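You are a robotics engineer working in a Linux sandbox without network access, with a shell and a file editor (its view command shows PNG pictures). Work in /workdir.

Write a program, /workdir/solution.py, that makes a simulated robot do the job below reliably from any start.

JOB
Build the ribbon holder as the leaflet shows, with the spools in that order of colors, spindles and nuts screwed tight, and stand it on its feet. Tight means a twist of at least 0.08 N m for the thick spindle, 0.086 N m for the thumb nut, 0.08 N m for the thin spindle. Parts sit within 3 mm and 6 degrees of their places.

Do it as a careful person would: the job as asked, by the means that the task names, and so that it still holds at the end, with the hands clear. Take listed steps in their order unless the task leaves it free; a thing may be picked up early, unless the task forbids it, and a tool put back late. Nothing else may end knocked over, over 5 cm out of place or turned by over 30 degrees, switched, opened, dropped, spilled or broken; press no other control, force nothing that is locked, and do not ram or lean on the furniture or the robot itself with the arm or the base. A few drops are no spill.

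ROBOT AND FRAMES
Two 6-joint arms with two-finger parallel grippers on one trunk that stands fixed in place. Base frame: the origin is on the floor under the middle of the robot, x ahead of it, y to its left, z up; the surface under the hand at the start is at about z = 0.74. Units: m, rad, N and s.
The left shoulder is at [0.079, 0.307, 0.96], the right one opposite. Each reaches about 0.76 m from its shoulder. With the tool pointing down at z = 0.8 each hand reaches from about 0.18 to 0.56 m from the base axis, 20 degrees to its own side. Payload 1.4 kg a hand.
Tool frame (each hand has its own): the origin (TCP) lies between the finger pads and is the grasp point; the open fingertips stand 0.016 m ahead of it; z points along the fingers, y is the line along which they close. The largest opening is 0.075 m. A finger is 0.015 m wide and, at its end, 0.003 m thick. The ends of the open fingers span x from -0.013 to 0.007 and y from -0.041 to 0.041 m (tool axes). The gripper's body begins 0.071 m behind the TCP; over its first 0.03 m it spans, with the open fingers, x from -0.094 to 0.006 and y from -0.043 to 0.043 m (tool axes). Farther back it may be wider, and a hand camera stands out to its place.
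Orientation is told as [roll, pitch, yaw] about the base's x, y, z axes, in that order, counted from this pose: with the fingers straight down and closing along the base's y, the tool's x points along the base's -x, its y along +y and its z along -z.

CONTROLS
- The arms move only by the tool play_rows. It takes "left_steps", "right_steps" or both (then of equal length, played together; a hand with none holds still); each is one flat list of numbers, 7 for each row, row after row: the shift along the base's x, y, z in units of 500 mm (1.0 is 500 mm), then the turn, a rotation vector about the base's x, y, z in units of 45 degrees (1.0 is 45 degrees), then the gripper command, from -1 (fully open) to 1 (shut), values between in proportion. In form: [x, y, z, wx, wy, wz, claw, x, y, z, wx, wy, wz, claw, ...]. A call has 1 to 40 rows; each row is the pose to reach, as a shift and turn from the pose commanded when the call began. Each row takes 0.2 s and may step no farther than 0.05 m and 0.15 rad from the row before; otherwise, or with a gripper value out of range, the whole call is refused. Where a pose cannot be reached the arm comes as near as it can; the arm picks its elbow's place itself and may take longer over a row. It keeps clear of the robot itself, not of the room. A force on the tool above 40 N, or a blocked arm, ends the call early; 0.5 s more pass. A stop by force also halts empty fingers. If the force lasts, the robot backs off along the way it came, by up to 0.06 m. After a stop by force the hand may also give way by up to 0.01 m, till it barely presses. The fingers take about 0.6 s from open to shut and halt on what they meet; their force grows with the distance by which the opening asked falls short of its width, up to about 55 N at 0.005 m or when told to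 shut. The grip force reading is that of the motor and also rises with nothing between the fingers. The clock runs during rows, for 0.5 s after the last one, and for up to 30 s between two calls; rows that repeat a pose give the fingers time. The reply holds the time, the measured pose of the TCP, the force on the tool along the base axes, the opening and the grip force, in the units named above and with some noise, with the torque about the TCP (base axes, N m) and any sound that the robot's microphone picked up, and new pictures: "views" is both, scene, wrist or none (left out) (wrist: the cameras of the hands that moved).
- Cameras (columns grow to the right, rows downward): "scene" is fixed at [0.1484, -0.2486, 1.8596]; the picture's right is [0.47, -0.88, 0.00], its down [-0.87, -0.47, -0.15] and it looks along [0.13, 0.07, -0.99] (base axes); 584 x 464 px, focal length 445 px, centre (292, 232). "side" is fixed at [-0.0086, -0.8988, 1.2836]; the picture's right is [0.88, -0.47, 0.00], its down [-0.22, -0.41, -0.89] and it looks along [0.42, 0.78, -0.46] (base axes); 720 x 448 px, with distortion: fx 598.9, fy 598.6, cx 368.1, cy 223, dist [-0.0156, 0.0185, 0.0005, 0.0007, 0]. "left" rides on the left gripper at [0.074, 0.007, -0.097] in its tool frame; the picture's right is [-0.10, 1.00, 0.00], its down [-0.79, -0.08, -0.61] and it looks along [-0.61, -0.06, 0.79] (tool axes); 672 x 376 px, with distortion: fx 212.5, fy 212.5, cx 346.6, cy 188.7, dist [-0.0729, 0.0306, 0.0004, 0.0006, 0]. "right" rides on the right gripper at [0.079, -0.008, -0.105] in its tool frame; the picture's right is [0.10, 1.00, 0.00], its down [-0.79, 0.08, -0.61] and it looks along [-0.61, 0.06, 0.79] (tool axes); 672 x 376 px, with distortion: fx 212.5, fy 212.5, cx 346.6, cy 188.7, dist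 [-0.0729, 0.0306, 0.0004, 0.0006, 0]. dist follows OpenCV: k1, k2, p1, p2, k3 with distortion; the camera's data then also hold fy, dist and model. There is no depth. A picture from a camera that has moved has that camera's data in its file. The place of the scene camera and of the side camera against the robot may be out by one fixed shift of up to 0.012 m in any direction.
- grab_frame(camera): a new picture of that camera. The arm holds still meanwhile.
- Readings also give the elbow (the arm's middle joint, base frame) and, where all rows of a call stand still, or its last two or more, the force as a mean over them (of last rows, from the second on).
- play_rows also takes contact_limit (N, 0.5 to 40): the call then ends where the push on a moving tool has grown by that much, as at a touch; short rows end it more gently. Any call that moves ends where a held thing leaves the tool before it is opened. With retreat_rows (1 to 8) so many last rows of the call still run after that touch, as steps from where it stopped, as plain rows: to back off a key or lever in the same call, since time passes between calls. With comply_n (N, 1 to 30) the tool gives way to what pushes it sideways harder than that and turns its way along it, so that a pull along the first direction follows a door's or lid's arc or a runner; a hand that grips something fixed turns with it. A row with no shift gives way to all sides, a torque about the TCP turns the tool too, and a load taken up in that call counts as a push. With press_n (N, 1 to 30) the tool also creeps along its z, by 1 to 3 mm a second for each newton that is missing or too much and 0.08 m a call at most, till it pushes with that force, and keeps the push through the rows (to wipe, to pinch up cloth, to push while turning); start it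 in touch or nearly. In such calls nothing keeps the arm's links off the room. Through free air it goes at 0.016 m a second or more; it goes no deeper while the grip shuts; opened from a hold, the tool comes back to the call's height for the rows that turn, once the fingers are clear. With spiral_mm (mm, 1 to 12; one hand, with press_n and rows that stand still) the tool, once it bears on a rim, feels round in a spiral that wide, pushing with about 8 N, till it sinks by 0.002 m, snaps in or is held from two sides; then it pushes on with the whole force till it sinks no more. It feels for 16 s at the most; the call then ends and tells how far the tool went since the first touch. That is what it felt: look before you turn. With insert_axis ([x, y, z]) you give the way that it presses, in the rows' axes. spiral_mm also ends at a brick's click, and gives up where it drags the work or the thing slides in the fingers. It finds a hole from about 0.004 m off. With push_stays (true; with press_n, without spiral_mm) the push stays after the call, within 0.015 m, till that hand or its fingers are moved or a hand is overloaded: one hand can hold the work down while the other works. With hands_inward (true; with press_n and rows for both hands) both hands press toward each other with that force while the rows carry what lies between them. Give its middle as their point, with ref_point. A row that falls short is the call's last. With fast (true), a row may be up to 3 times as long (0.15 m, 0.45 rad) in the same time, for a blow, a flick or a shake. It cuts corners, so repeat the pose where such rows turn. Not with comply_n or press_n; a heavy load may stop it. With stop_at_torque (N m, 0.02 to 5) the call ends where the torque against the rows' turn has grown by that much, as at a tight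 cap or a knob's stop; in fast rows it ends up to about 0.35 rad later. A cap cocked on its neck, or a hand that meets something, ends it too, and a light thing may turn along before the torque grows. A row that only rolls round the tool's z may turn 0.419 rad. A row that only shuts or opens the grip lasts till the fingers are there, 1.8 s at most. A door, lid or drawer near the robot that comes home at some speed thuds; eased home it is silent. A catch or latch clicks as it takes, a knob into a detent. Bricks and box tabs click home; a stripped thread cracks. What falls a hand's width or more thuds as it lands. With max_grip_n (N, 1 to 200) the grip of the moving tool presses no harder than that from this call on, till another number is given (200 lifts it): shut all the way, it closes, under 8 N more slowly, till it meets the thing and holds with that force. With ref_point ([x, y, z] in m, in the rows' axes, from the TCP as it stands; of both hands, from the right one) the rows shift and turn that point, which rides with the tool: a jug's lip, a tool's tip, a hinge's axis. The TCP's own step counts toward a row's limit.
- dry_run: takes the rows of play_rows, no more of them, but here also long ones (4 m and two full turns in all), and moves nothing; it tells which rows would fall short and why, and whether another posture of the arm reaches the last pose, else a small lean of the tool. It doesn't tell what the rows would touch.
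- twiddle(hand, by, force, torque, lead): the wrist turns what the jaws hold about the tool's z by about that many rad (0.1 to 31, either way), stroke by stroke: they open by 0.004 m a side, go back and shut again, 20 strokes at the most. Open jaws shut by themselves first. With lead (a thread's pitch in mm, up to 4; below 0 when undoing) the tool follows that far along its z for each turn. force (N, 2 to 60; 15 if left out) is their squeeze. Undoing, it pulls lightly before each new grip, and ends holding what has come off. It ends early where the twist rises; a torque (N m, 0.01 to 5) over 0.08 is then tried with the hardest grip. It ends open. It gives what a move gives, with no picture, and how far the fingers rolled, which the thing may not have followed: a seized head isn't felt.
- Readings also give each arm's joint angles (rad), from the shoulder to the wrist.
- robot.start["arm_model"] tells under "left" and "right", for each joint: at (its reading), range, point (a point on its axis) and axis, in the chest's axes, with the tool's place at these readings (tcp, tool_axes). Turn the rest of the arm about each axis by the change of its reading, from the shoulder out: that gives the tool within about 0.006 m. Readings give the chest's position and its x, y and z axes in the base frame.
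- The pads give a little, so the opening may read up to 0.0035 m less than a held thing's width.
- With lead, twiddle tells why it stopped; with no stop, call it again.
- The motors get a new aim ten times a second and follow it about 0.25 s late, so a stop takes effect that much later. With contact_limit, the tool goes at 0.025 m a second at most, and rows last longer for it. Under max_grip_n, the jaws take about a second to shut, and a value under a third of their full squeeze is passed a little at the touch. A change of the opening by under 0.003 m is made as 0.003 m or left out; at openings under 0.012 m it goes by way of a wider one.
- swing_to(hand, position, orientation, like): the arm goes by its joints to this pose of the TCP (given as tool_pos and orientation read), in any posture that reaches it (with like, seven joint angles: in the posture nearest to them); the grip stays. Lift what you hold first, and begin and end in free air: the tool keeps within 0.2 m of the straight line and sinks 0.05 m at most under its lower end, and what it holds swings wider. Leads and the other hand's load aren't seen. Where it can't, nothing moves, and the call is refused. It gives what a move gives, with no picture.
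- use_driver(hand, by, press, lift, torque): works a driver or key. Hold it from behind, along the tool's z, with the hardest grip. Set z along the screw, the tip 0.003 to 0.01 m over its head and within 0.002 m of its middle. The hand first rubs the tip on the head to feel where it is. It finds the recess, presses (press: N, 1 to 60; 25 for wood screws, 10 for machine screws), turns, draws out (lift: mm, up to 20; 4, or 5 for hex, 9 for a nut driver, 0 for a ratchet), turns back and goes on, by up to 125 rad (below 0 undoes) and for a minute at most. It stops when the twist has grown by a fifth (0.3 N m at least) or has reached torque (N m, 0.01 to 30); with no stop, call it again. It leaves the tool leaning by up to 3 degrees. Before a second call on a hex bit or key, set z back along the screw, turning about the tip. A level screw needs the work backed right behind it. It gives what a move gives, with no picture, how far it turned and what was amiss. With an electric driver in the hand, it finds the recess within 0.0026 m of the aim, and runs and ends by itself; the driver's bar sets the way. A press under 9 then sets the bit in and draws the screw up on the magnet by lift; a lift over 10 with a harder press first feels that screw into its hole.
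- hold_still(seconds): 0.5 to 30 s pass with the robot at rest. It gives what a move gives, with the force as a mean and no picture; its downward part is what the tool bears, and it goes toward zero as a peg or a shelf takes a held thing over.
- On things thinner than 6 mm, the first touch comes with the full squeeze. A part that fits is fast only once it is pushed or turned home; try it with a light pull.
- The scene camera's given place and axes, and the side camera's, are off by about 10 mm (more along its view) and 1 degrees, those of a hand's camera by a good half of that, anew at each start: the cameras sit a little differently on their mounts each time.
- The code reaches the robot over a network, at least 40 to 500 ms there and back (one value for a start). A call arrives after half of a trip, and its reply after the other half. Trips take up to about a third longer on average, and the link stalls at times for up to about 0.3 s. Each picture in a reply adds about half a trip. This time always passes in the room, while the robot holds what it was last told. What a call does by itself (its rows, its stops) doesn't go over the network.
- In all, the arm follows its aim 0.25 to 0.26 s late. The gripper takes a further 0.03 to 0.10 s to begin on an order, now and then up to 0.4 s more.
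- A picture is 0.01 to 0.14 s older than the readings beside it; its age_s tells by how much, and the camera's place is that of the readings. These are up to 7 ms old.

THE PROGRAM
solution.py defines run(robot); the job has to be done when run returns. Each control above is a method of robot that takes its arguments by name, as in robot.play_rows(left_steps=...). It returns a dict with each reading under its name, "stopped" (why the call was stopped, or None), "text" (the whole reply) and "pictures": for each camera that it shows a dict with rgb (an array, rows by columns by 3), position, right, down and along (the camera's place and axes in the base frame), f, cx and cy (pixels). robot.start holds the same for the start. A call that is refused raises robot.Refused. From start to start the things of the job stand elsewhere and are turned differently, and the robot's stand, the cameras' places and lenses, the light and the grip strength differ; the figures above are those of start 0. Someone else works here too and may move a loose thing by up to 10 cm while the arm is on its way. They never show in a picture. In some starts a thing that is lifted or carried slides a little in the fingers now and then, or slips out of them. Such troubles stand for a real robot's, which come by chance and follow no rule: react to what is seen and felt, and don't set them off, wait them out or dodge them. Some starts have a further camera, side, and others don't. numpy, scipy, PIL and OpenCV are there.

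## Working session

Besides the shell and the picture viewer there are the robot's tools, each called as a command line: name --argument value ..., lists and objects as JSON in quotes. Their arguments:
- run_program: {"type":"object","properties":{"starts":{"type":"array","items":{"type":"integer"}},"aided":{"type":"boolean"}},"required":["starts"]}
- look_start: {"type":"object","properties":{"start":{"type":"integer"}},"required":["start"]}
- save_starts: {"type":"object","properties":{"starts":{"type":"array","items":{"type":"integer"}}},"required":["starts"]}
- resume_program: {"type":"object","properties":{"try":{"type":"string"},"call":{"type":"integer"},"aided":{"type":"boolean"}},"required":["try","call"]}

Start 0 reads:
time_s: 0.0
left_tool_pos: [0.2976, 0.4005, 0.9851]
left_orientation: [0.002, 0.019, 0.009]
left_wrist_force: [-0.1, 0.5, -0.3]
left_moment: [-0.01, 0.01, 0.03]
left_gripper_width: 0.0751
left_grasp_force: 0.1
left_joint angles: [-0.34, 0.117, 0.0, 1.686, 1.356, 1.58, -0.33]
left_elbow: [0.108, 0.3169, 1.2221]
right_tool_pos: [0.3402, -0.2939, 0.965]
right_orientation: [0.011, 0.002, 0.002]
right_wrist_force: [-0.8, 0.5, 0.0]
right_moment: [0.01, -0.02, 0.0]
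right_gripper_width: 0.0751
right_grasp_force: 0.1
right_joint angles: [0.014, 0.201, 0.0, 1.663, 1.279, 1.56, 0.01]
right_elbow: [0.1331, -0.299, 1.2188]
chest position: [-0.0, -0.0, 0.9598]
chest axes: [[1.0, 0.0, 0.0], [0.0, 1.0, 0.0], [0.0, 0.0, 1.0]]
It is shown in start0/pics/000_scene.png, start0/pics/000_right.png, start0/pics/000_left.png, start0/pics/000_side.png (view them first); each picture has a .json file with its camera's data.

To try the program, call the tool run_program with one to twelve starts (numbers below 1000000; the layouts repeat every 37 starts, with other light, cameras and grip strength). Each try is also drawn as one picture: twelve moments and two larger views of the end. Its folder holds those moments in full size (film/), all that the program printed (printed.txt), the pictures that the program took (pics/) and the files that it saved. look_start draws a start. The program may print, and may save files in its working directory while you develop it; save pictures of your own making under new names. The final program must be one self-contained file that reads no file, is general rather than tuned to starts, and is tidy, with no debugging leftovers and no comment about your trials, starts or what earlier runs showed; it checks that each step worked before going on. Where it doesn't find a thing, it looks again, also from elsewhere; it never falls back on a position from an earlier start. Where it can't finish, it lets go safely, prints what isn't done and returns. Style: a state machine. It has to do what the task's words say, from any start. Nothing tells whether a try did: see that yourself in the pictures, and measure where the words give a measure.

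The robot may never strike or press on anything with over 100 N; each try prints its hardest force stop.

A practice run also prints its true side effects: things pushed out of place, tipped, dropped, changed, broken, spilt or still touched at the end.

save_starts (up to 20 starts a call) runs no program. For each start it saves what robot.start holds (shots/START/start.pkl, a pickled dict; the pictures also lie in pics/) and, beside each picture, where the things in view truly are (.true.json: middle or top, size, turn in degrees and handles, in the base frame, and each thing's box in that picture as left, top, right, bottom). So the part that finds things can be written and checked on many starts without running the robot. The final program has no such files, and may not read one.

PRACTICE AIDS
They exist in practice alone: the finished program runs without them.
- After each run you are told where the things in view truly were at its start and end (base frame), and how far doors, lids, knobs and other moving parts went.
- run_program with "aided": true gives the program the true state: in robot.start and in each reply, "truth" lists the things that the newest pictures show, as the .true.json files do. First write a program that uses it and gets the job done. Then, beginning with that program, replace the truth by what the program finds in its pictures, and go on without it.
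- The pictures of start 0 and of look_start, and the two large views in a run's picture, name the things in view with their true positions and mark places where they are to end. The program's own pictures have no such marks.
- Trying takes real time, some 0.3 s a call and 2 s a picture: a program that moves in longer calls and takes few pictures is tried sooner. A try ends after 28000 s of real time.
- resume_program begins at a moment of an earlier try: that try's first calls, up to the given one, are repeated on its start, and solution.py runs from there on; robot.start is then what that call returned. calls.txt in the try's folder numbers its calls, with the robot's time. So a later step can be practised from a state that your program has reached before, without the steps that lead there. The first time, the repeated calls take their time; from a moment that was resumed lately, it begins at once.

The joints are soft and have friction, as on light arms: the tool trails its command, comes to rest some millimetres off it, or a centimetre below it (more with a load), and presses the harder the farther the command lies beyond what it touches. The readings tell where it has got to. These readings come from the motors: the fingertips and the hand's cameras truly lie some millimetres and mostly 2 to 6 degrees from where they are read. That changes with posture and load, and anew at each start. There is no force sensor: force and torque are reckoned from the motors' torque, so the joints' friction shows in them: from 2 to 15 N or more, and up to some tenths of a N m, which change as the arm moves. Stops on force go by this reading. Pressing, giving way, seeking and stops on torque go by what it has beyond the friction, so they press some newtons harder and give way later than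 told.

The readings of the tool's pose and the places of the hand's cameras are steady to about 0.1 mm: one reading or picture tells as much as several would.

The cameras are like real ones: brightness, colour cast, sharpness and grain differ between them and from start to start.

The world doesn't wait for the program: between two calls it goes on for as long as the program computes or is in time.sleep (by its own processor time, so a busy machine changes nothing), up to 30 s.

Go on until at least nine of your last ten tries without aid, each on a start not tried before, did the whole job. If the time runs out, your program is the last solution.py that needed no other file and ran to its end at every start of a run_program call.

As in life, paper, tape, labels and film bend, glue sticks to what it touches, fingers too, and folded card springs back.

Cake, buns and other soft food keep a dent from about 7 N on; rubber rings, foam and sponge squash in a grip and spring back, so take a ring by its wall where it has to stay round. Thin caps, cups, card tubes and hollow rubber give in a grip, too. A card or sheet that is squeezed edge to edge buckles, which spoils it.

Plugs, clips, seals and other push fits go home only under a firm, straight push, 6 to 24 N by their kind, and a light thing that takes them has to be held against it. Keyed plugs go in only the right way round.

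```bash
cd /workdir; ls -laR . | head -100; nproc; free -g; python3 -c "import cv2, numpy, scipy; print(cv2.__version__, numpy.__version__, scipy.__version__)"; pip list 2>/dev/null
```

```text
.:
total 16
drwxr-xr-x  4 agent agent 4096 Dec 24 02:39 .
drwxr-xr-x 22 root  root  4096 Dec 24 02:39 ..
drwxr-xr-x  2 agent agent 4096 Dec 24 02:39 pics
drwxr-xr-x  3 agent agent 4096 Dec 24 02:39 start0

./pics:
total 8
drwxr-xr-x 2 agent agent 4096 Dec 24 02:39 .
drwxr-xr-x 4 agent agent 4096 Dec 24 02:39 ..

./start0:
total 12
drwxr-xr-x 3 agent agent 4096 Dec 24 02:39 .
drwxr-xr-x 4 agent agent 4096 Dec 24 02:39 ..
drwxr-xr-x 2 agent agent 4096 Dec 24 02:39 pics

./start0/pics:
total 1596
drwxr-xr-x 2 agent agent   4096 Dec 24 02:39 .
drwxr-xr-x 3 agent agent   4096 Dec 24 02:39 ..
-rw-r--r-- 1 agent agent    276 Jan  1  1970 000_left.json
-rw-r--r-- 1 agent agent 310654 Jan  1  1970 000_left.png
-rw-r--r-- 1 agent agent    276 Jan  1  1970 000_right.json
-rw-r--r-- 1 agent agent 392461 Jan  1  1970 000_right.png
-rw-r--r-- 1 agent agent    199 Jan  1  1970 000_scene.json
-rw-r--r-- 1 agent agent 398815 Jan  1  1970 000_scene.png
-rw-r--r-- 1 agent agent    275 Jan  1  1970 000_side.json
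-rw-r--r-- 1 agent agent 499906 Jan  1  1970 000_side.png
2
               total        used        free      shared  buff/cache   available
Mem:               3           0           3           0           0           3
Swap:              0           0           0
4.12.0 2.3.5 1.16.1
```

View /workdir/start0/pics/000_scene.png

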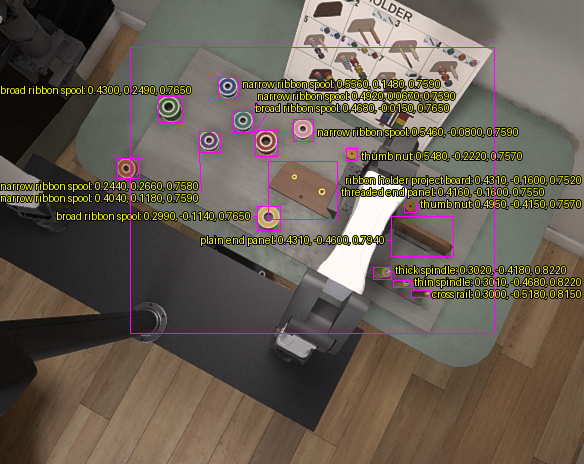

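View /workdir/start0/pics/000_right.png

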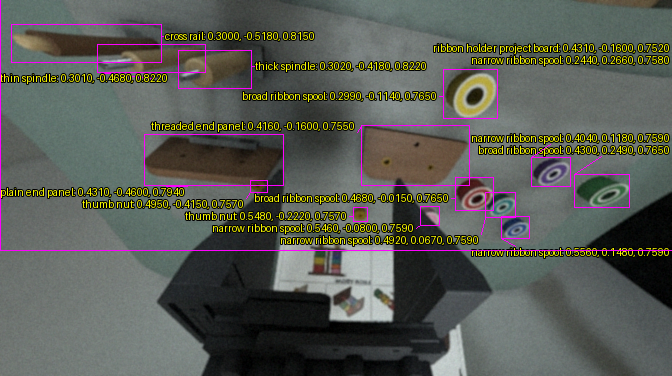

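View /workdir/start0/pics/000_left.png

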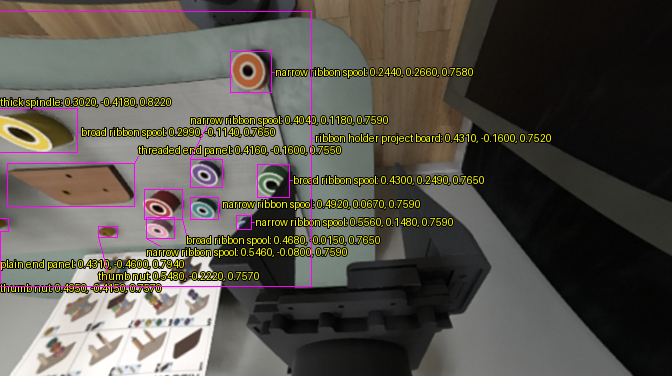

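View /workdir/start0/pics/000_side.png

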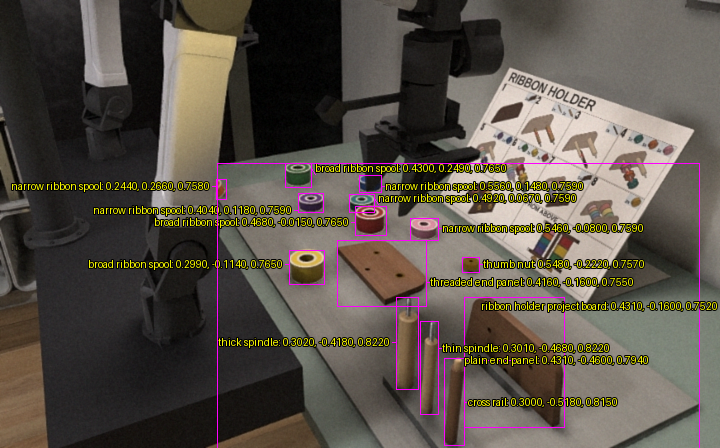

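save_starts --starts '[0,1,2,3,4,5,6,7,8,9,10,11,12,13,14,15,16,17,18,19]'

```text
shots/0: start.pkl, pics/000_scene.true.json, pics/000_right.true.json, pics/000_left.true.json, pics/000_side.true.json
shots/1: start.pkl, pics/000_scene.true.json, pics/000_right.true.json, pics/000_left.true.json, pics/000_side.true.json
shots/2: start.pkl, pics/000_scene.true.json, pics/000_right.true.json, pics/000_left.true.json, pics/000_side.true.json
shots/3: start.pkl, pics/000_scene.true.json, pics/000_right.true.json, pics/000_left.true.json, pics/000_side.true.json
shots/4: start.pkl, pics/000_scene.true.json, pics/000_right.true.json, pics/000_left.true.json, pics/000_side.true.json
shots/5: start.pkl, pics/000_scene.true.json, pics/000_right.true.json, pics/000_left.true.json, pics/000_side.true.json
shots/6: start.pkl, pics/000_scene.true.json, pics/000_right.true.json, pics/000_left.true.json, pics/000_side.true.json
shots/7: start.pkl, pics/000_scene.true.json, pics/000_right.true.json, pics/000_left.true.json, pics/000_side.true.json
shots/8: start.pkl, pics/000_scene.true.json, pics/000_right.true.json, pics/000_left.true.json, pics/000_side.true.json
shots/9: start.pkl, pics/000_scene.true.json, pics/000_right.true.json, pics/000_left.true.json, pics/000_side.true.json
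shots/10: start.pkl, pics/000_scene.true.json, pics/000_right.true.json, pics/000_left.true.json, pics/000_side.true.json
shots/11: start.pkl, pics/000_scene.true.json, pics/000_right.true.json, pics/000_left.true.json, pics/000_side.true.json
shots/12: start.pkl, pics/000_scene.true.json, pics/000_right.true.json, pics/000_left.true.json, pics/000_side.true.json
shots/13: start.pkl, pics/000_scene.true.json, pics/000_right.true.json, pics/000_left.true.json, pics/000_side.true.json
shots/14: start.pkl, pics/000_scene.true.json, pics/000_right.true.json, pics/000_left.true.json, pics/000_side.true.json
shots/15: start.pkl, pics/000_scene.true.json, pics/000_right.true.json, pics/000_left.true.json, pics/000_side.true.json
shots/16: start.pkl, pics/000_scene.true.json, pics/000_right.true.json, pics/000_left.true.json, pics/000_side.true.json
shots/17: start.pkl, pics/000_scene.true.json, pics/000_right.true.json, pics/000_left.true.json, pics/000_side.true.json
start 18: the simulator could not run this start; take another
shots/19: start.pkl, pics/000_scene.true.json, pics/000_right.true.json, pics/000_left.true.json, pics/000_side.true.json
```

```bash
cd /workdir; cat start0/pics/*.json
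```

```text
{"position": [0.2258, 0.4061, 1.0839], "right": [0.0873, 0.9962, 0.0007], "down": [0.798, -0.0703, 0.5985], "along": [0.5963, -0.0516, -0.8011], "f": 212.5, "cx": 346.6, "cy": 188.7, "fy": 212.5, "dist": [-0.0729, 0.0306, 0.0004, 0.0006, 0], "model": "radial", "age_s": 0.043}{"position": [0.2611, -0.3031, 1.0695], "right": [-0.1007, 0.9949, 0.0111], "down": [0.7869, 0.0728, 0.6127], "along": [0.6087, 0.0705, -0.7902], "f": 212.5, "cx": 346.6, "cy": 188.7, "fy": 212.5, "dist": [-0.0729, 0.0306, 0.0004, 0.0006, 0], "model": "radial", "age_s": 0.05}{"position": [0.1484, -0.2486, 1.8596], "right": [0.4744, -0.8803, 0.0], "down": [-0.8699, -0.4688, -0.1532], "along": [0.1348, 0.0727, -0.9882], "f": 444.7, "cx": 292.0, "cy": 232.0, "age_s": 0.024}{"position": [-0.0086, -0.8988, 1.2836], "right": [0.8803, -0.4745, 0.0], "down": [-0.22, -0.4081, -0.886], "along": [0.4204, 0.7799, -0.4637], "f": 598.9, "cx": 368.1, "cy": 223.0, "fy": 598.6, "dist": [-0.0156, 0.0185, 0.0005, 0.0007, 0], "model": "radial", "age_s": 0.029}
```

```bash
cd /workdir; ls shots/0 shots/0/pics; python3 -c "
import pickle,json,pprint
s=pickle.load(open('shots/0/start.pkl','rb'))
for k,v in s.items():
    if k=='pictures':
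        for c,p in v.items(): print(c,{a:(b if a!='rgb' else b.shape) for a,b in p.items()})
    else: print(k, v)
"; cat shots/0/pics/000_scene.true.json
```

```text
shots/0:
pics
start.pkl

shots/0/pics:
000_left.json
000_left.png
000_left.true.json
000_right.json
000_right.png
000_right.true.json
000_scene.json
000_scene.png
000_scene.true.json
000_side.json
000_side.png
000_side.true.json
stopped None
text time_s: 0.0
left_tool_pos: [0.2976, 0.4005, 0.9851]
left_orientation: [0.002, 0.019, 0.009]
left_wrist_force: [-0.1, 0.5, -0.3]
left_moment: [-0.01, 0.01, 0.03]
left_gripper_width: 0.0751
left_grasp_force: 0.1
left_joint angles: [-0.34, 0.117, 0.0, 1.686, 1.356, 1.58, -0.33]
left_elbow: [0.108, 0.3169, 1.2221]
right_tool_pos: [0.3402, -0.2939, 0.965]
right_orientation: [0.011, 0.002, 0.002]
right_wrist_force: [-0.8, 0.5, 0.0]
right_moment: [0.01, -0.02, 0.0]
right_gripper_width: 0.0751
right_grasp_force: 0.1
right_joint angles: [0.014, 0.201, 0.0, 1.663, 1.279, 1.56, 0.01]
right_elbow: [0.1331, -0.299, 1.2188]
chest position: [-0.0, -0.0, 0.9598]
chest axes: [[1.0, 0.0, 0.0], [0.0, 1.0, 0.0], [0.0, 0.0, 1.0]]
time_s 0.0
left_tool_pos [0.2976, 0.4005, 0.9851]
left_orientation [0.002, 0.019, 0.009]
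left_wrist_force [-0.1, 0.5, -0.3]
left_moment [-0.01, 0.01, 0.03]
left_gripper_width 0.0751
left_grasp_force 0.1
left_joint angles [-0.34, 0.117, 0.0, 1.686, 1.356, 1.58, -0.33]
left_elbow [0.108, 0.3169, 1.2221]
right_tool_pos [0.3402, -0.2939, 0.965]
right_orientation [0.011, 0.002, 0.002]
right_wrist_force [-0.8, 0.5, 0.0]
right_moment [0.01, -0.02, 0.0]
right_gripper_width 0.0751
right_grasp_force 0.1
right_joint angles [0.014, 0.201, 0.0, 1.663, 1.279, 1.56, 0.01]
right_elbow [0.1331, -0.299, 1.2188]
chest position [-0.0, -0.0, 0.9598]
chest axes [[1.0, 0.0, 0.0], [0.0, 1.0, 0.0], [0.0, 0.0, 1.0]]
scene {'position': array([ 0.1484, -0.2486,  1.8596]), 'right': array([ 0.4744, -0.8803,  0.    ]), 'down': array([-0.8699, -0.4688, -0.1532]), 'along': array([ 0.1348,  0.0727, -0.9882]), 'f': 444.7, 'cx': 292.0, 'cy': 232.0, 'age_s': 0.024, 'rgb': (464, 584, 3)}
right {'position': array([ 0.2611, -0.3031,  1.0695]), 'right': array([-0.1007,  0.9949,  0.0111]), 'down': array([0.7869, 0.0728, 0.6127]), 'along': array([ 0.6087,  0.0705, -0.7902]), 'f': 212.5, 'cx': 346.6, 'cy': 188.7, 'fy': 212.5, 'dist': array([-0.0729,  0.0306,  0.0004,  0.0006,  0.    ]), 'model': 'radial', 'age_s': 0.05, 'rgb': (376, 672, 3)}
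left {'position': array([0.2258, 0.4061, 1.0839]), 'right': array([8.730e-02, 9.962e-01, 7.000e-04]), 'down': array([ 0.798 , -0.0703,  0.5985]), 'along': array([ 0.5963, -0.0516, -0.8011]), 'f': 212.5, 'cx': 346.6, 'cy': 188.7, 'fy': 212.5, 'dist': array([-0.0729,  0.0306,  0.0004,  0.0006,  0.    ]), 'model': 'radial', 'age_s': 0.043, 'rgb': (376, 672, 3)}
side {'position': array([-0.0086, -0.8988,  1.2836]), 'right': array([ 0.8803, -0.4745,  0.    ]), 'down': array([-0.22  , -0.4081, -0.886 ]), 'along': array([ 0.4204,  0.7799, -0.4637]), 'f': 598.9, 'cx': 368.1, 'cy': 223.0, 'fy': 598.6, 'dist': array([-0.0156,  0.0185,  0.0005,  0.0007,  0.    ]), 'model': 'radial', 'age_s': 0.029, 'rgb': (448, 720, 3)}
arm_model {'left': {'at': [-0.33982, 0.11694, 0.0, 1.68512, 1.35612, 1.57882, -0.33039], 'range': [[-2.58309, 3.01942], [-1.53589, 2.05949], [0.0, 0.0], [0.03491, 3.05433], [-1.53589, 1.53589], [0.03491, 3.10669], [-2.05949, 2.05949]], 'point': [[0.06, 0.3, -0.0409], [0.0789, 0.3066, 0.0], [0.0789, 0.3066, 0.0], [0.1079, 0.3169, 0.2622], [0.3457, 0.401, 0.2644], [0.3818, 0.4138, 0.1898], [0.3439, 0.4007, 0.1551]], 'axis': [[0.0, 0.0, -1.0], [-0.3334, 0.9428, 0.0], [0.0, 0.0, 0.0], [-0.3334, 0.9428, 0.0], [-0.3334, 0.9428, 0.0], [0.9427, 0.3333, -0.0166], [0.0183, -0.002, 0.9998]], 'slides': [False, False, False, False, False, False, False], 'tcp': [0.2975, 0.4005, 0.025], 'tool_axes': [[-0.9998, -0.0095, 0.0183], [-0.0094, 1.0, 0.0022], [-0.0183, 0.002, -0.9998]]}, 'right': {'at': [0.01326, 0.20124, 0.0, 1.66295, 1.27915, 1.55963, 0.011], 'range': [[-2.58309, 3.01942], [-1.53589, 2.05949], [0.0, 0.0], [0.03491, 3.05433], [-1.53589, 1.53589], [0.03491, 3.10669], [-2.05949, 2.05949]], 'point': [[0.06, -0.3, -0.0409], [0.08, -0.2997, 0.0], [0.08, -0.2997, 0.0], [0.1327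, -0.299, 0.2587], [0.3846, -0.2957, 0.2453], [0.424, -0.2952, 0.1712], [0.3844, -0.2953, 0.136]], 'axis': [[0.0, 0.0, 1.0], [-0.0133, 0.9999, 0.0], [0.0, 0.0, 0.0], [-0.0133, 0.9999, 0.0], [-0.0133, 0.9999, 0.0], [-0.9999, -0.0133, 0.0017], [-0.0018, 0.0111, -0.9999]], 'slides': [False, False, False, False, False, False, False], 'tcp': [0.3402, -0.2939, 0.0051], 'tool_axes': [[-1.0, -0.0022, 0.0018], [-0.0022, 0.9999, 0.0111], [-0.0018, 0.0111, -0.9999]]}}
{"time_s": 0.0, "things": [{"name": "threaded end panel", "centre": [0.416, -0.16, 0.755], "size": [0.176, 0.09, 0.012], "yaw": -91.0, "tilt": 0, "foot_top_z": [0.749, 0.761], "box": [268, 161, 337, 219]}, {"name": "broad ribbon spool", "centre": [0.468, -0.015, 0.765], "size": [0.056, 0.056, 0.033], "yaw": -87.0, "tilt": 0, "foot_top_z": [0.749, 0.782], "box": [255, 130, 277, 156]}, {"name": "broad ribbon spool", "centre": [0.299, -0.114, 0.765], "size": [0.056, 0.056, 0.033], "yaw": -2.0, "tilt": 0, "foot_top_z": [0.749, 0.782], "box": [257, 206, 280, 230]}, {"name": "broad ribbon spool", "centre": [0.43, 0.249, 0.765], "size": [0.056, 0.056, 0.033], "yaw": 138.0, "tilt": 0, "foot_top_z": [0.749, 0.782], "box": [158, 96, 182, 122]}, {"name": "narrow ribbon spool", "centre": [0.546, -0.08, 0.759], "size": [0.05, 0.05, 0.02], "yaw": 7.0, "tilt": 0, "foot_top_z": [0.749, 0.769], "box": [293, 119, 313, 141]}, {"name": "narrow ribbon spool", "centre": [0.244, 0.266, 0.758], "size": [0.05, 0.05, 0.02], "yaw": 164.0, "tilt": 22, "foot_top_z": [0.738, 0.779], "box": [117, 158, 139, 178]}, {"name": "narrow ribbon spool", "centre": [0.492, 0.067, 0.759], "size": [0.05, 0.05, 0.02], "yaw": 159.0, "tilt": 0, "foot_top_z": [0.749, 0.769], "box": [233, 111, 253, 132]}, {"name": "narrow ribbon spool", "centre": [0.556, 0.148, 0.759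], "size": [0.05, 0.05, 0.02], "yaw": 87.0, "tilt": 0, "foot_top_z": [0.749, 0.769], "box": [218, 77, 238, 99]}, {"name": "narrow ribbon spool", "centre": [0.404, 0.118, 0.759], "size": [0.05, 0.05, 0.02], "yaw": -105.0, "tilt": 0, "foot_top_z": [0.749, 0.769], "box": [199, 131, 220, 152]}, {"name": "cross rail", "centre": [0.3, -0.518, 0.815], "size": [0.014, 0.014, 0.125], "yaw": -91.0, "tilt": 0, "foot_top_z": [0.752, 0.877], "box": [411, 290, 430, 297]}, {"name": "plain end panel", "centre": [0.431, -0.46, 0.794], "size": [0.176, 0.09, 0.012], "yaw": -91.0, "tilt": 90, "foot_top_z": [0.749, 0.839], "box": [391, 216, 453, 256]}, {"name": "thick spindle", "centre": [0.302, -0.418, 0.822], "size": [0.022, 0.022, 0.138], "yaw": -91.0, "tilt": 0, "foot_top_z": [0.752, 0.891], "box": [373, 267, 391, 279]}, {"name": "thumb nut", "centre": [0.548, -0.222, 0.757], "size": [0.028, 0.028, 0.016], "yaw": 29.0, "tilt": 0, "foot_top_z": [0.749, 0.765], "box": [346, 148, 357, 160]}, {"name": "thin spindle", "centre": [0.301, -0.468, 0.822], "size": [0.014, 0.014, 0.138], "yaw": -91.0, "tilt": 0, "foot_top_z": [0.752, 0.891], "box": [393, 280, 411, 287]}, {"name": "thumb nut", "centre": [0.495, -0.415, 0.757], "size": [0.028, 0.028, 0.016], "yaw": 100.0, "tilt": 0, "foot_top_z": [0.749, 0.765], "box": [404, 201, 416, 212]}, {"name": "ribbon holder project board", "centre": [0.431, -0.16, 0.752], "size": [0.88, 0.38, 0.025], "yaw": -91.0, "tilt": 0, "foot_top_z": [0.74, 0.765], "box": [130, 47, 494, 333]}]}
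```

save_starts --starts '[20,21,22,23,24,25,26,27,28,29,30,31,32,33,34,35,36,55]'

```text
shots/20: start.pkl, pics/000_scene.true.json, pics/000_right.true.json, pics/000_left.true.json, pics/000_side.true.json
shots/21: start.pkl, pics/000_scene.true.json, pics/000_right.true.json, pics/000_left.true.json, pics/000_side.true.json
shots/22: start.pkl, pics/000_scene.true.json, pics/000_right.true.json, pics/000_left.true.json, pics/000_side.true.json
shots/23: start.pkl, pics/000_scene.true.json, pics/000_right.true.json, pics/000_left.true.json, pics/000_side.true.json
shots/24: start.pkl, pics/000_scene.true.json, pics/000_right.true.json, pics/000_left.true.json, pics/000_side.true.json
shots/25: start.pkl, pics/000_scene.true.json, pics/000_right.true.json, pics/000_left.true.json, pics/000_side.true.json
shots/26: start.pkl, pics/000_scene.true.json, pics/000_right.true.json, pics/000_left.true.json, pics/000_side.true.json
shots/27: start.pkl, pics/000_scene.true.json, pics/000_right.true.json, pics/000_left.true.json, pics/000_side.true.json
shots/28: start.pkl, pics/000_scene.true.json, pics/000_right.true.json, pics/000_left.true.json, pics/000_side.true.json
shots/29: start.pkl, pics/000_scene.true.json, pics/000_right.true.json, pics/000_left.true.json, pics/000_side.true.json
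shots/30: start.pkl, pics/000_scene.true.json, pics/000_right.true.json, pics/000_left.true.json, pics/000_side.true.json
shots/31: start.pkl, pics/000_scene.true.json, pics/000_right.true.json, pics/000_left.true.json, pics/000_side.true.json
shots/32: start.pkl, pics/000_scene.true.json, pics/000_right.true.json, pics/000_left.true.json, pics/000_side.true.json
shots/33: start.pkl, pics/000_scene.true.json, pics/000_right.true.json, pics/000_left.true.json, pics/000_side.true.json
shots/34: start.pkl, pics/000_scene.true.json, pics/000_right.true.json, pics/000_left.true.json, pics/000_side.true.json
shots/35: start.pkl, pics/000_scene.true.json, pics/000_right.true.json, pics/000_left.true.json, pics/000_side.true.json
shots/36: start.pkl, pics/000_scene.true.json, pics/000_right.true.json, pics/000_left.true.json, pics/000_side.true.json
shots/55: start.pkl, pics/000_scene.true.json, pics/000_right.true.json, pics/000_left.true.json, pics/000_side.true.json
```

```bash
cd /workdir; mkdir -p dev; cat > dev/montage.py <<'E'
import sys,cv2,numpy as np
def montage(paths,out,cols,scale=1.0,labels=None):
    ims=[]
    for i,p in enumerate(paths):
        im=cv2.imread(p) if isinstance(p,str) else p
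        if im is None: continue
        if scale!=1: im=cv2.resize(im,None,fx=scale,fy=scale,interpolation=cv2.INTER_CUBIC if scale>1 else cv2.INTER_AREA)
        else: im=im.copy()
        lab=labels[i] if labels else (p[-30:] if isinstance(p,str) else str(i))
        cv2.putText(im,lab,(3,14),0,0.45,(0,255,255),1)
        ims.append(im)
    h=max(i.shape[0] for i in ims);w=max(i.shape[1] for i in ims)
    rows=(len(ims)+cols-1)//cols
    M=np.zeros((rows*h,cols*w,3),np.uint8)
    for i,im in enumerate(ims):
        M[i//cols*h:i//cols*h+im.shape[0],i%cols*w:i%cols*w+im.shape[1]]=im
    cv2.imwrite(out,M)
if __name__=='__main__':
    montage(sys.argv[4:],sys.argv[1],int(sys.argv[2]),float(sys.argv[3]))
E
python3 dev/montage.py /tmp/m.png 3 1 shots/{1,2,3,4,5,6,7,8,9}/pics/000_scene.png
python3 - <<'E'
import cv2
im=cv2.imread('/workdir/shots/0/pics/000_side.png')
cv2.imwrite('/tmp/a.png',cv2.resize(im[50:448,300:720],None,fx=3,fy=3,interpolation=cv2.INTER_CUBIC))
E
```

```text
(no output)
```

View /tmp/m.png

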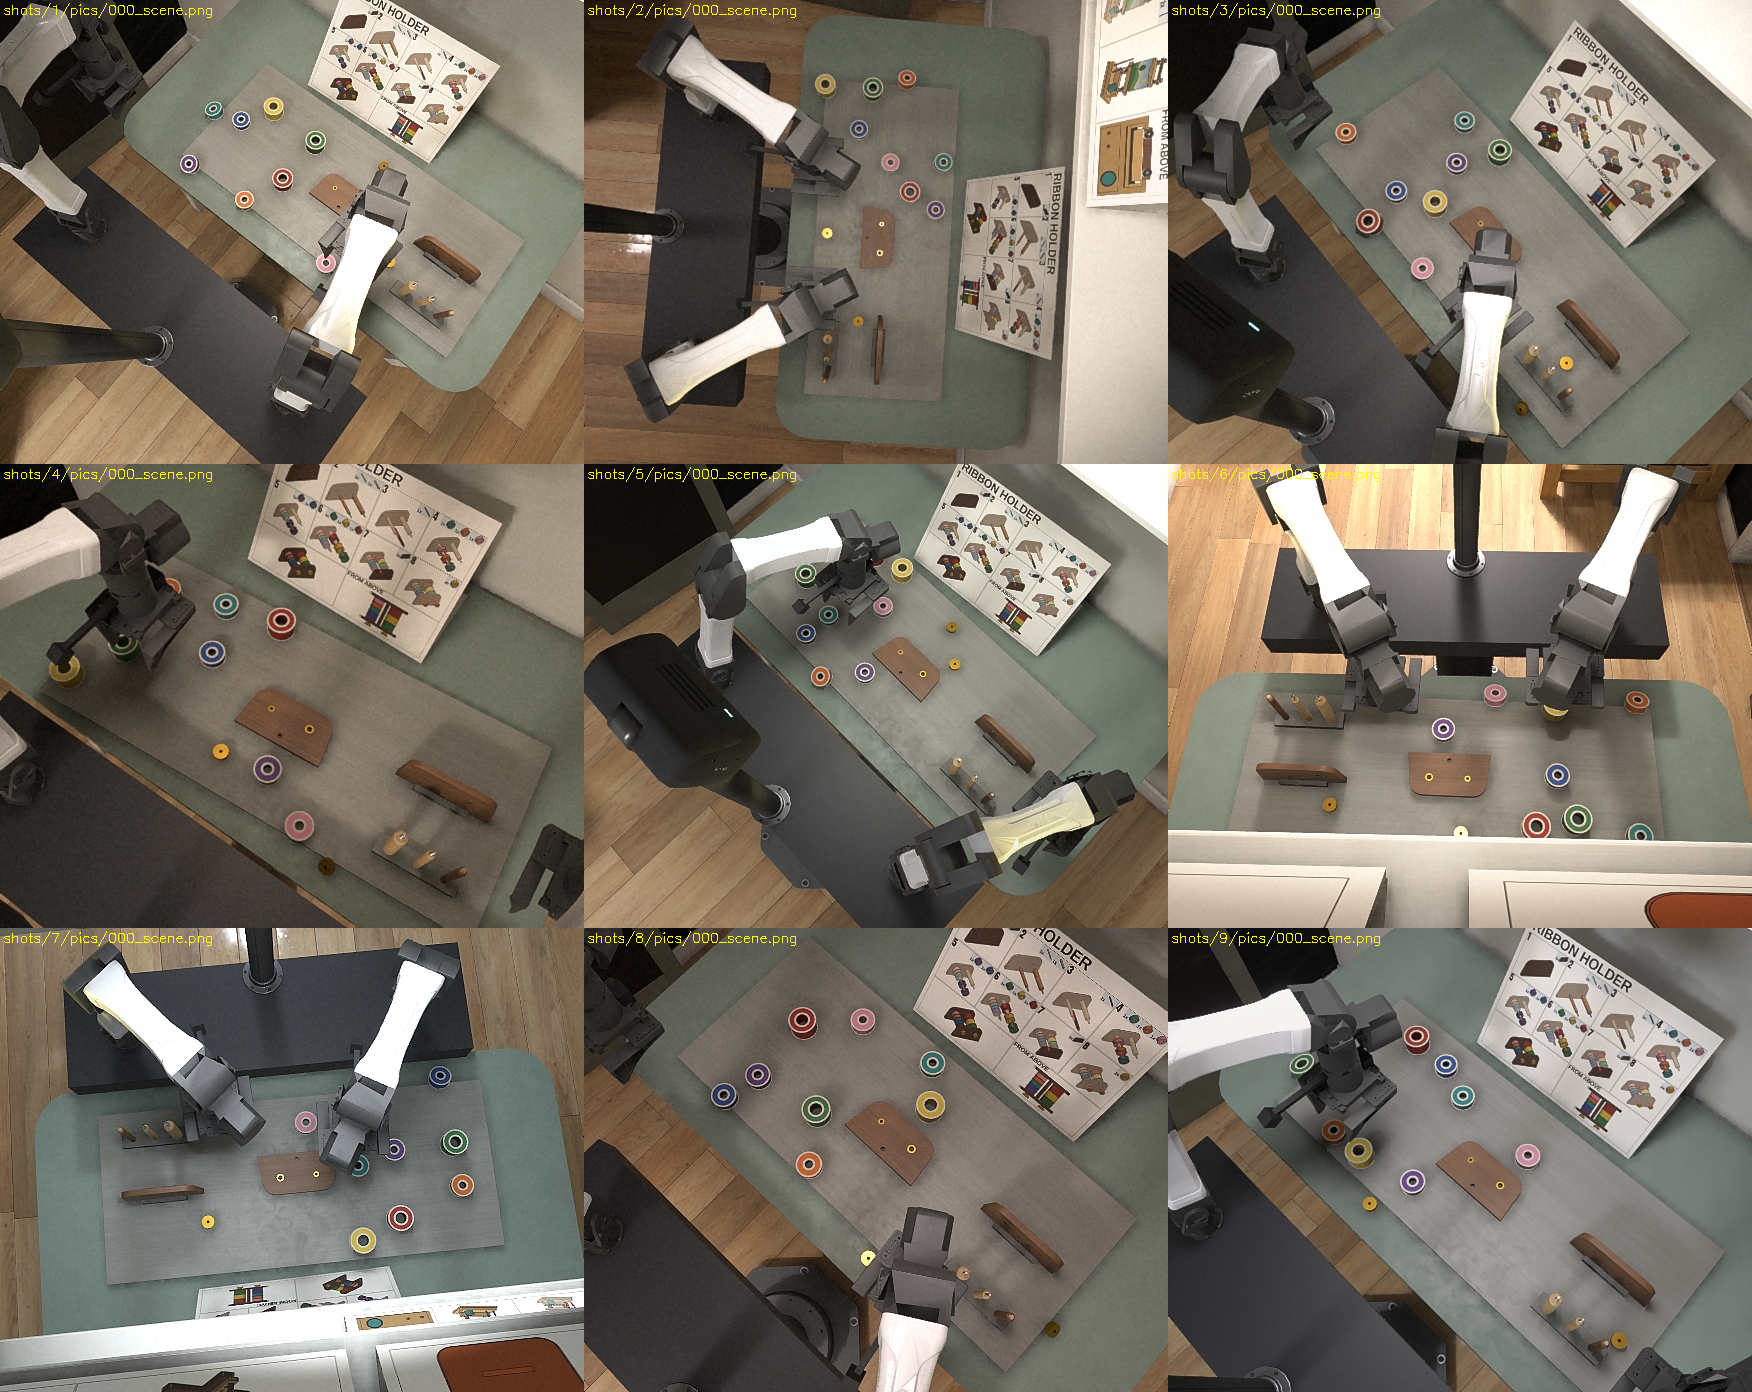

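View /tmp/a.png

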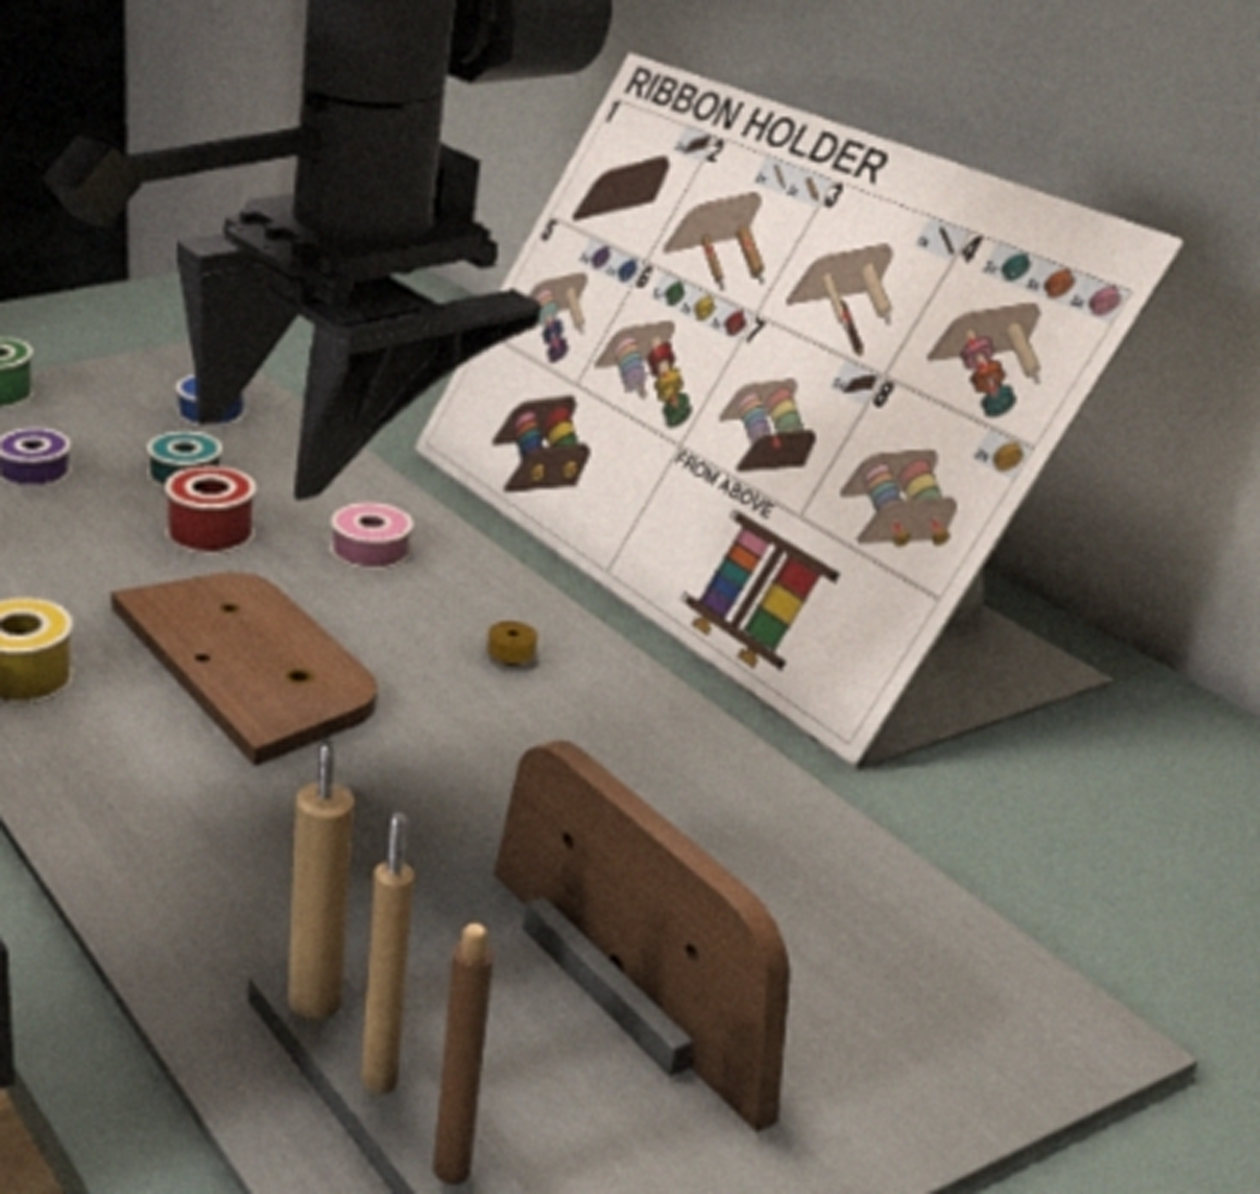

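```bash
cd /workdir; cat > dev/lay.py <<'E'
import json,glob,pickle,numpy as np
def things(s):
    out={}
    for c in ['scene','side','right','left']:
        try: t=json.load(open(f'/workdir/shots/{s}/pics/000_{c}.true.json'))['things']
        except Exception: continue
        for x in t: out[(x['name'],tuple(x['centre']))]=x
    return list(out.values())
STARTS=sorted(int(p.split('/')[-1]) for p in glob.glob('/workdir/shots/*'))
if __name__=='__main__':
  for s in STARTS:
    T=things(s); st=pickle.load(open(f'/workdir/shots/{s}/start.pkl','rb'))
    g=lambda n:[t for t in T if t['name']==n]
    def f(n):
        a=g(n); return (a[0]['centre'],a[0]['yaw']) if a else None
    print(s,len(T),'side' in st['pictures'],f('ribbon holder project board'),f('threaded end panel'),f('plain end panel'),f('thick spindle'), st['chest position'])
E
python3 dev/lay.py
```

```text
0 16 True ([0.431, -0.16, 0.752], -91.0) ([0.416, -0.16, 0.755], -91.0) ([0.431, -0.46, 0.794], -91.0) ([0.302, -0.418, 0.822], -91.0) [-0.0, -0.0, 0.9598]
1 16 True ([0.546, -0.114, 0.752], -90.0) ([0.531, -0.114, 0.755], -90.0) ([0.552, -0.414, 0.794], -90.0) ([0.422, -0.374, 0.822], -90.0) [0.0001, -0.0, 0.9599]
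2 16 True ([0.5, 0.01, 0.752], -90.0) ([0.485, 0.01, 0.755], -90.0) ([0.507, -0.29, 0.794], -90.0) ([0.376, -0.251, 0.822], -90.0) [-0.0, 0.0001, 0.9599]
3 16 True ([0.495, 0.088, 0.752], -91.0) ([0.48, 0.088, 0.755], -91.0) ([0.496, -0.212, 0.794], -91.0) ([0.366, -0.171, 0.822], -91.0) [0.0, -0.0001, 0.9602]
4 16 True ([0.423, 0.037, 0.752], -86.0) ([0.408, 0.036, 0.755], -86.0) ([0.448, -0.262, 0.794], -86.0) ([0.316, -0.231, 0.822], -86.0) [-0.0, 0.0002, 0.9599]
5 16 True ([0.439, 0.035, 0.752], -91.0) ([0.424, 0.036, 0.755], -91.0) ([0.437, -0.265, 0.794], -91.0) ([0.308, -0.222, 0.822], -91.0) [0.0002, 0.0, 0.9598]
6 16 True ([0.439, -0.028, 0.752], -91.0) ([0.424, -0.028, 0.755], -91.0) ([0.437, -0.328, 0.794], -91.0) ([0.308, -0.285, 0.822], -91.0) [-0.0001, 0.0, 0.9601]
7 16 True ([0.394, 0.033, 0.752], -90.0) ([0.379, 0.034, 0.755], -90.0) ([0.398, -0.267, 0.794], -90.0) ([0.268, -0.226, 0.822], -90.0) [0.0001, 0.0, 0.9601]
8 16 True ([0.552, 0.068, 0.752], -91.0) ([0.537, 0.069, 0.755], -91.0) ([0.553, -0.232, 0.794], -91.0) ([0.423, -0.19, 0.822], -91.0) [-0.0001, -0.0001, 0.96]
9 16 True ([0.503, 0.026, 0.752], -90.0) ([0.488, 0.026, 0.755], -90.0) ([0.51, -0.274, 0.794], -90.0) ([0.38, -0.235, 0.822], -90.0) [0.0001, -0.0001, 0.9599]
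10 16 True ([0.522, -0.117, 0.752], -91.0) ([0.507, -0.117, 0.755], -91.0) ([0.524, -0.417, 0.794], -91.0) ([0.394, -0.376, 0.822], -91.0) [0.0, -0.0, 0.9601]
11 16 True ([0.432, -0.192, 0.752], -88.0) ([0.417, -0.192, 0.755], -88.0) ([0.45, -0.491, 0.794], -88.0) ([0.318, -0.457, 0.822], -88.0) [-0.0001, -0.0001, 0.9599]
12 16 True ([0.499, -0.071, 0.752], -91.0) ([0.484, -0.071, 0.755], -91.0) ([0.497, -0.371, 0.794], -91.0) ([0.368, -0.328, 0.822], -91.0) [0.0002, 0.0, 0.96]
13 16 True ([0.484, 0.077, 0.752], -91.0) ([0.469, 0.078, 0.755], -91.0) ([0.483, -0.223, 0.794], -91.0) ([0.354, -0.18, 0.822], -91.0) [-0.0001, 0.0, 0.9601]
14 16 True ([0.533, 0.046, 0.752], -88.0) ([0.518, 0.045, 0.755], -88.0) ([0.546, -0.254, 0.794], -88.0) ([0.415, -0.218, 0.822], -88.0) [-0.0, 0.0001, 0.9602]
15 15 True None ([0.4, -0.046, 0.755], -91.0) ([0.413, -0.346, 0.794], -91.0) ([0.284, -0.303, 0.822], -91.0) [0.0002, 0.0002, 0.96]
16 16 True ([0.419, -0.035, 0.752], -92.0) ([0.404, -0.034, 0.755], -92.0) ([0.412, -0.335, 0.794], -92.0) ([0.284, -0.289, 0.822], -92.0) [0.0, -0.0, 0.96]
17 16 True ([0.42, -0.027, 0.752], -87.0) ([0.405, -0.028, 0.755], -87.0) ([0.439, -0.327, 0.794], -87.0) ([0.307, -0.293, 0.822], -87.0) [-0.0, 0.0001, 0.96]
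19 16 True ([0.534, -0.044, 0.752], -91.0) ([0.519, -0.043, 0.755], -91.0) ([0.532, -0.344, 0.794], -91.0) ([0.403, -0.301, 0.822], -91.0) [-0.0002, -0.0, 0.9598]
20 16 True ([0.431, 0.01, 0.752], -93.0) ([0.416, 0.011, 0.755], -93.0) ([0.419, -0.29, 0.794], -93.0) ([0.292, -0.243, 0.822], -93.0) [0.0, -0.0001, 0.9599]
21 16 True ([0.449, -0.002, 0.752], -90.0) ([0.434, -0.002, 0.755], -90.0) ([0.453, -0.302, 0.794], -90.0) ([0.323, -0.261, 0.822], -90.0) [-0.0001, 0.0, 0.9601]
22 16 True ([0.44, 0.045, 0.752], -90.0) ([0.425, 0.045, 0.755], -90.0) ([0.445, -0.255, 0.794], -90.0) ([0.315, -0.215, 0.822], -90.0) [-0.0, -0.0001, 0.96]
23 16 True ([0.539, 0.053, 0.752], -91.0) ([0.524, 0.053, 0.755], -91.0) ([0.54, -0.247, 0.794], -91.0) ([0.411, -0.205, 0.822], -91.0) [0.0, -0.0001, 0.9601]
24 16 True ([0.399, 0.093, 0.752], -90.0) ([0.384, 0.093, 0.755], -90.0) ([0.406, -0.207, 0.794], -90.0) ([0.276, -0.168, 0.822], -90.0) [0.0, -0.0, 0.9602]
25 16 True ([0.541, -0.075, 0.752], -91.0) ([0.526, -0.074, 0.755], -91.0) ([0.539, -0.375, 0.794], -91.0) ([0.41, -0.331, 0.822], -91.0) [0.0001, 0.0, 0.9601]
26 16 True ([0.491, -0.035, 0.752], -92.0) ([0.476, -0.034, 0.755], -92.0) ([0.486, -0.335, 0.794], -92.0) ([0.357, -0.29, 0.822], -92.0) [-0.0, -0.0, 0.96]
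27 16 True ([0.4, -0.181, 0.752], -90.0) ([0.385, -0.181, 0.755], -90.0) ([0.405, -0.481, 0.794], -90.0) ([0.275, -0.441, 0.822], -90.0) [0.0001, -0.0002, 0.9599]
28 16 True ([0.464, -0.113, 0.752], -90.0) ([0.449, -0.113, 0.755], -90.0) ([0.468, -0.413, 0.794], -90.0) ([0.338, -0.372, 0.822], -90.0) [-0.0001, 0.0, 0.9599]
29 16 True ([0.503, -0.014, 0.752], -90.0) ([0.488, -0.014, 0.755], -90.0) ([0.507, -0.314, 0.794], -90.0) ([0.377, -0.273, 0.822], -90.0) [-0.0001, 0.0001, 0.96]
30 16 True ([0.446, -0.062, 0.752], -89.0) ([0.431, -0.062, 0.755], -89.0) ([0.455, -0.362, 0.794], -89.0) ([0.325, -0.324, 0.822], -89.0) [0.0001, 0.0, 0.96]
31 16 True ([0.451, 0.095, 0.752], -91.0) ([0.436, 0.095, 0.755], -91.0) ([0.452, -0.205, 0.794], -91.0) ([0.323, -0.163, 0.822], -91.0) [0.0001, -0.0, 0.9599]
32 16 True ([0.381, -0.225, 0.752], -93.0) ([0.366, -0.224, 0.755], -93.0) ([0.369, -0.525, 0.794], -93.0) ([0.241, -0.478, 0.822], -93.0) [-0.0001, 0.0001, 0.9601]
33 16 True ([0.537, -0.074, 0.752], -90.0) ([0.522, -0.074, 0.755], -90.0) ([0.543, -0.374, 0.794], -90.0) ([0.413, -0.334, 0.822], -90.0) [0.0002, 0.0, 0.9597]
34 15 True None ([0.457, -0.121, 0.755], -92.0) ([0.469, -0.422, 0.794], -92.0) ([0.34, -0.378, 0.822], -92.0) [-0.0001, 0.0, 0.96]
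35 16 True ([0.539, -0.133, 0.752], -91.0) ([0.524, -0.133, 0.755], -91.0) ([0.541, -0.433, 0.794], -91.0) ([0.411, -0.391, 0.822], -91.0) [0.0001, 0.0, 0.96]
36 16 True ([0.476, 0.058, 0.752], -90.0) ([0.461, 0.058, 0.755], -90.0) ([0.483, -0.242, 0.794], -90.0) ([0.353, -0.203, 0.822], -90.0) [-0.0002, -0.0002, 0.9601]
55 16 True ([0.382, 0.041, 0.752], -93.0) ([0.367, 0.042, 0.755], -93.0) ([0.371, -0.259, 0.794], -93.0) ([0.244, -0.212, 0.822], -93.0) [-0.0, 0.0001, 0.9601]
```

```bash
cd /workdir; python3 - <<'E'
import sys; sys.path.insert(0,'dev')
from lay import *
import cv2
M=np.full((900,1500,3),255,np.uint8)
def P(x,y): return (int(750-y*1000),int(850-x*1000))
for s in STARTS:
    for t in things(s):
        n=t['name'];c=t['centre']
        col={'broad ribbon spool':(0,0,255),'narrow ribbon spool':(255,0,0),'thumb nut':(0,160,0)}.get(n,(0,0,0))
        if 'board' in n:
            b=cv2.boxPoints(((c[0],c[1]),(t['size'][0],t['size'][1]),t['yaw']))
            cv2.polylines(M,[np.array([P(*p) for p in b])],True,(200,200,200))
        else: cv2.circle(M,P(c[0],c[1]),4 if t['tilt']in(0,90) else 9,col,-1 if t['foot_top_z'][0]>0.746 else 1)
        if t['tilt'] not in (0,90): print(s,n,c,t['tilt'],t['foot_top_z'])
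for y in (0.3,-0.3): cv2.circle(M,P(0.06,y),10,(0,0,0)); cv2.circle(M,P(0.06,y),500,(0,200,200))
for x in np.arange(0,0.9,0.1): cv2.putText(M,'%.1f'%x,P(x,0.74),0,0.4,(0,0,0))
for y in np.arange(-0.7,0.7,0.1): cv2.putText(M,'%.1f'%y,P(0,y),0,0.4,(0,0,0))
cv2.imwrite('/tmp/m.png',M)
E
```

```text
0 narrow ribbon spool [0.244, 0.266, 0.758] 22 [0.738, 0.779]
1 narrow ribbon spool [0.515, 0.339, 0.756] 15 [0.739, 0.773]
1 narrow ribbon spool [0.348, 0.281, 0.757] 17 [0.74, 0.774]
2 narrow ribbon spool [0.534, 0.462, 0.756] 15 [0.74, 0.773]
3 broad ribbon spool [0.296, 0.289, 0.763] 15 [0.737, 0.789]
3 thumb nut [0.291, -0.237, 0.751] 42 [0.732, 0.77]
4 thumb nut [0.235, -0.16, 0.751] 41 [0.733, 0.77]
5 narrow ribbon spool [0.249, 0.169, 0.758] 21 [0.737, 0.779]
6 narrow ribbon spool [0.241, 0.071, 0.757] 17 [0.738, 0.775]
6 narrow ribbon spool [0.252, 0.384, 0.757] 19 [0.736, 0.778]
7 narrow ribbon spool [0.195, 0.378, 0.756] 16 [0.737, 0.775]
8 thumb nut [0.469, -0.379, 0.752] 43 [0.733, 0.77]
9 broad ribbon spool [0.404, 0.475, 0.763] 15 [0.737, 0.789]
12 narrow ribbon spool [0.3, 0.251, 0.756] 14 [0.739, 0.772]
13 broad ribbon spool [0.287, 0.244, 0.763] 15 [0.738, 0.788]
13 narrow ribbon spool [0.536, 0.522, 0.758] 19 [0.74, 0.776]
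19 narrow ribbon spool [0.336, 0.264, 0.756] 14 [0.738, 0.773]
19 narrow ribbon spool [0.333, -0.097, 0.757] 17 [0.74, 0.774]
19 thumb nut [0.406, -0.49, 0.75] 14 [0.738, 0.762]
20 narrow ribbon spool [0.236, 0.001, 0.758] 20 [0.739, 0.777]
21 narrow ribbon spool [0.25, 0.337, 0.756] 16 [0.738, 0.775]
22 narrow ribbon spool [0.233, 0.226, 0.755] 13 [0.738, 0.772]
22 narrow ribbon spool [0.238, 0.477, 0.756] 15 [0.738, 0.774]
25 broad ribbon spool [0.554, 0.381, 0.762] 13 [0.738, 0.787]
25 narrow ribbon spool [0.349, 0.079, 0.758] 20 [0.738, 0.777]
26 narrow ribbon spool [0.298, 0.196, 0.756] 16 [0.74, 0.773]
27 broad ribbon spool [0.202, -0.127, 0.764] 17 [0.739, 0.789]
30 broad ribbon spool [0.442, 0.385, 0.764] 17 [0.74, 0.788]
31 broad ribbon spool [0.25, 0.497, 0.762] 13 [0.737, 0.787]
31 narrow ribbon spool [0.251, 0.064, 0.757] 17 [0.737, 0.776]
32 narrow ribbon spool [0.195, 0.028, 0.756] 16 [0.74, 0.773]
33 broad ribbon spool [0.339, 0.226, 0.764] 17 [0.736, 0.791]
33 narrow ribbon spool [0.425, 0.382, 0.755] 13 [0.738, 0.773]
35 narrow ribbon spool [0.336, -0.271, 0.756] 15 [0.738, 0.774]
36 broad ribbon spool [0.33, 0.504, 0.764] 17 [0.736, 0.792]
55 thin spindle [0.239, -0.252, 0.822] 9 [0.752, 0.892]
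```

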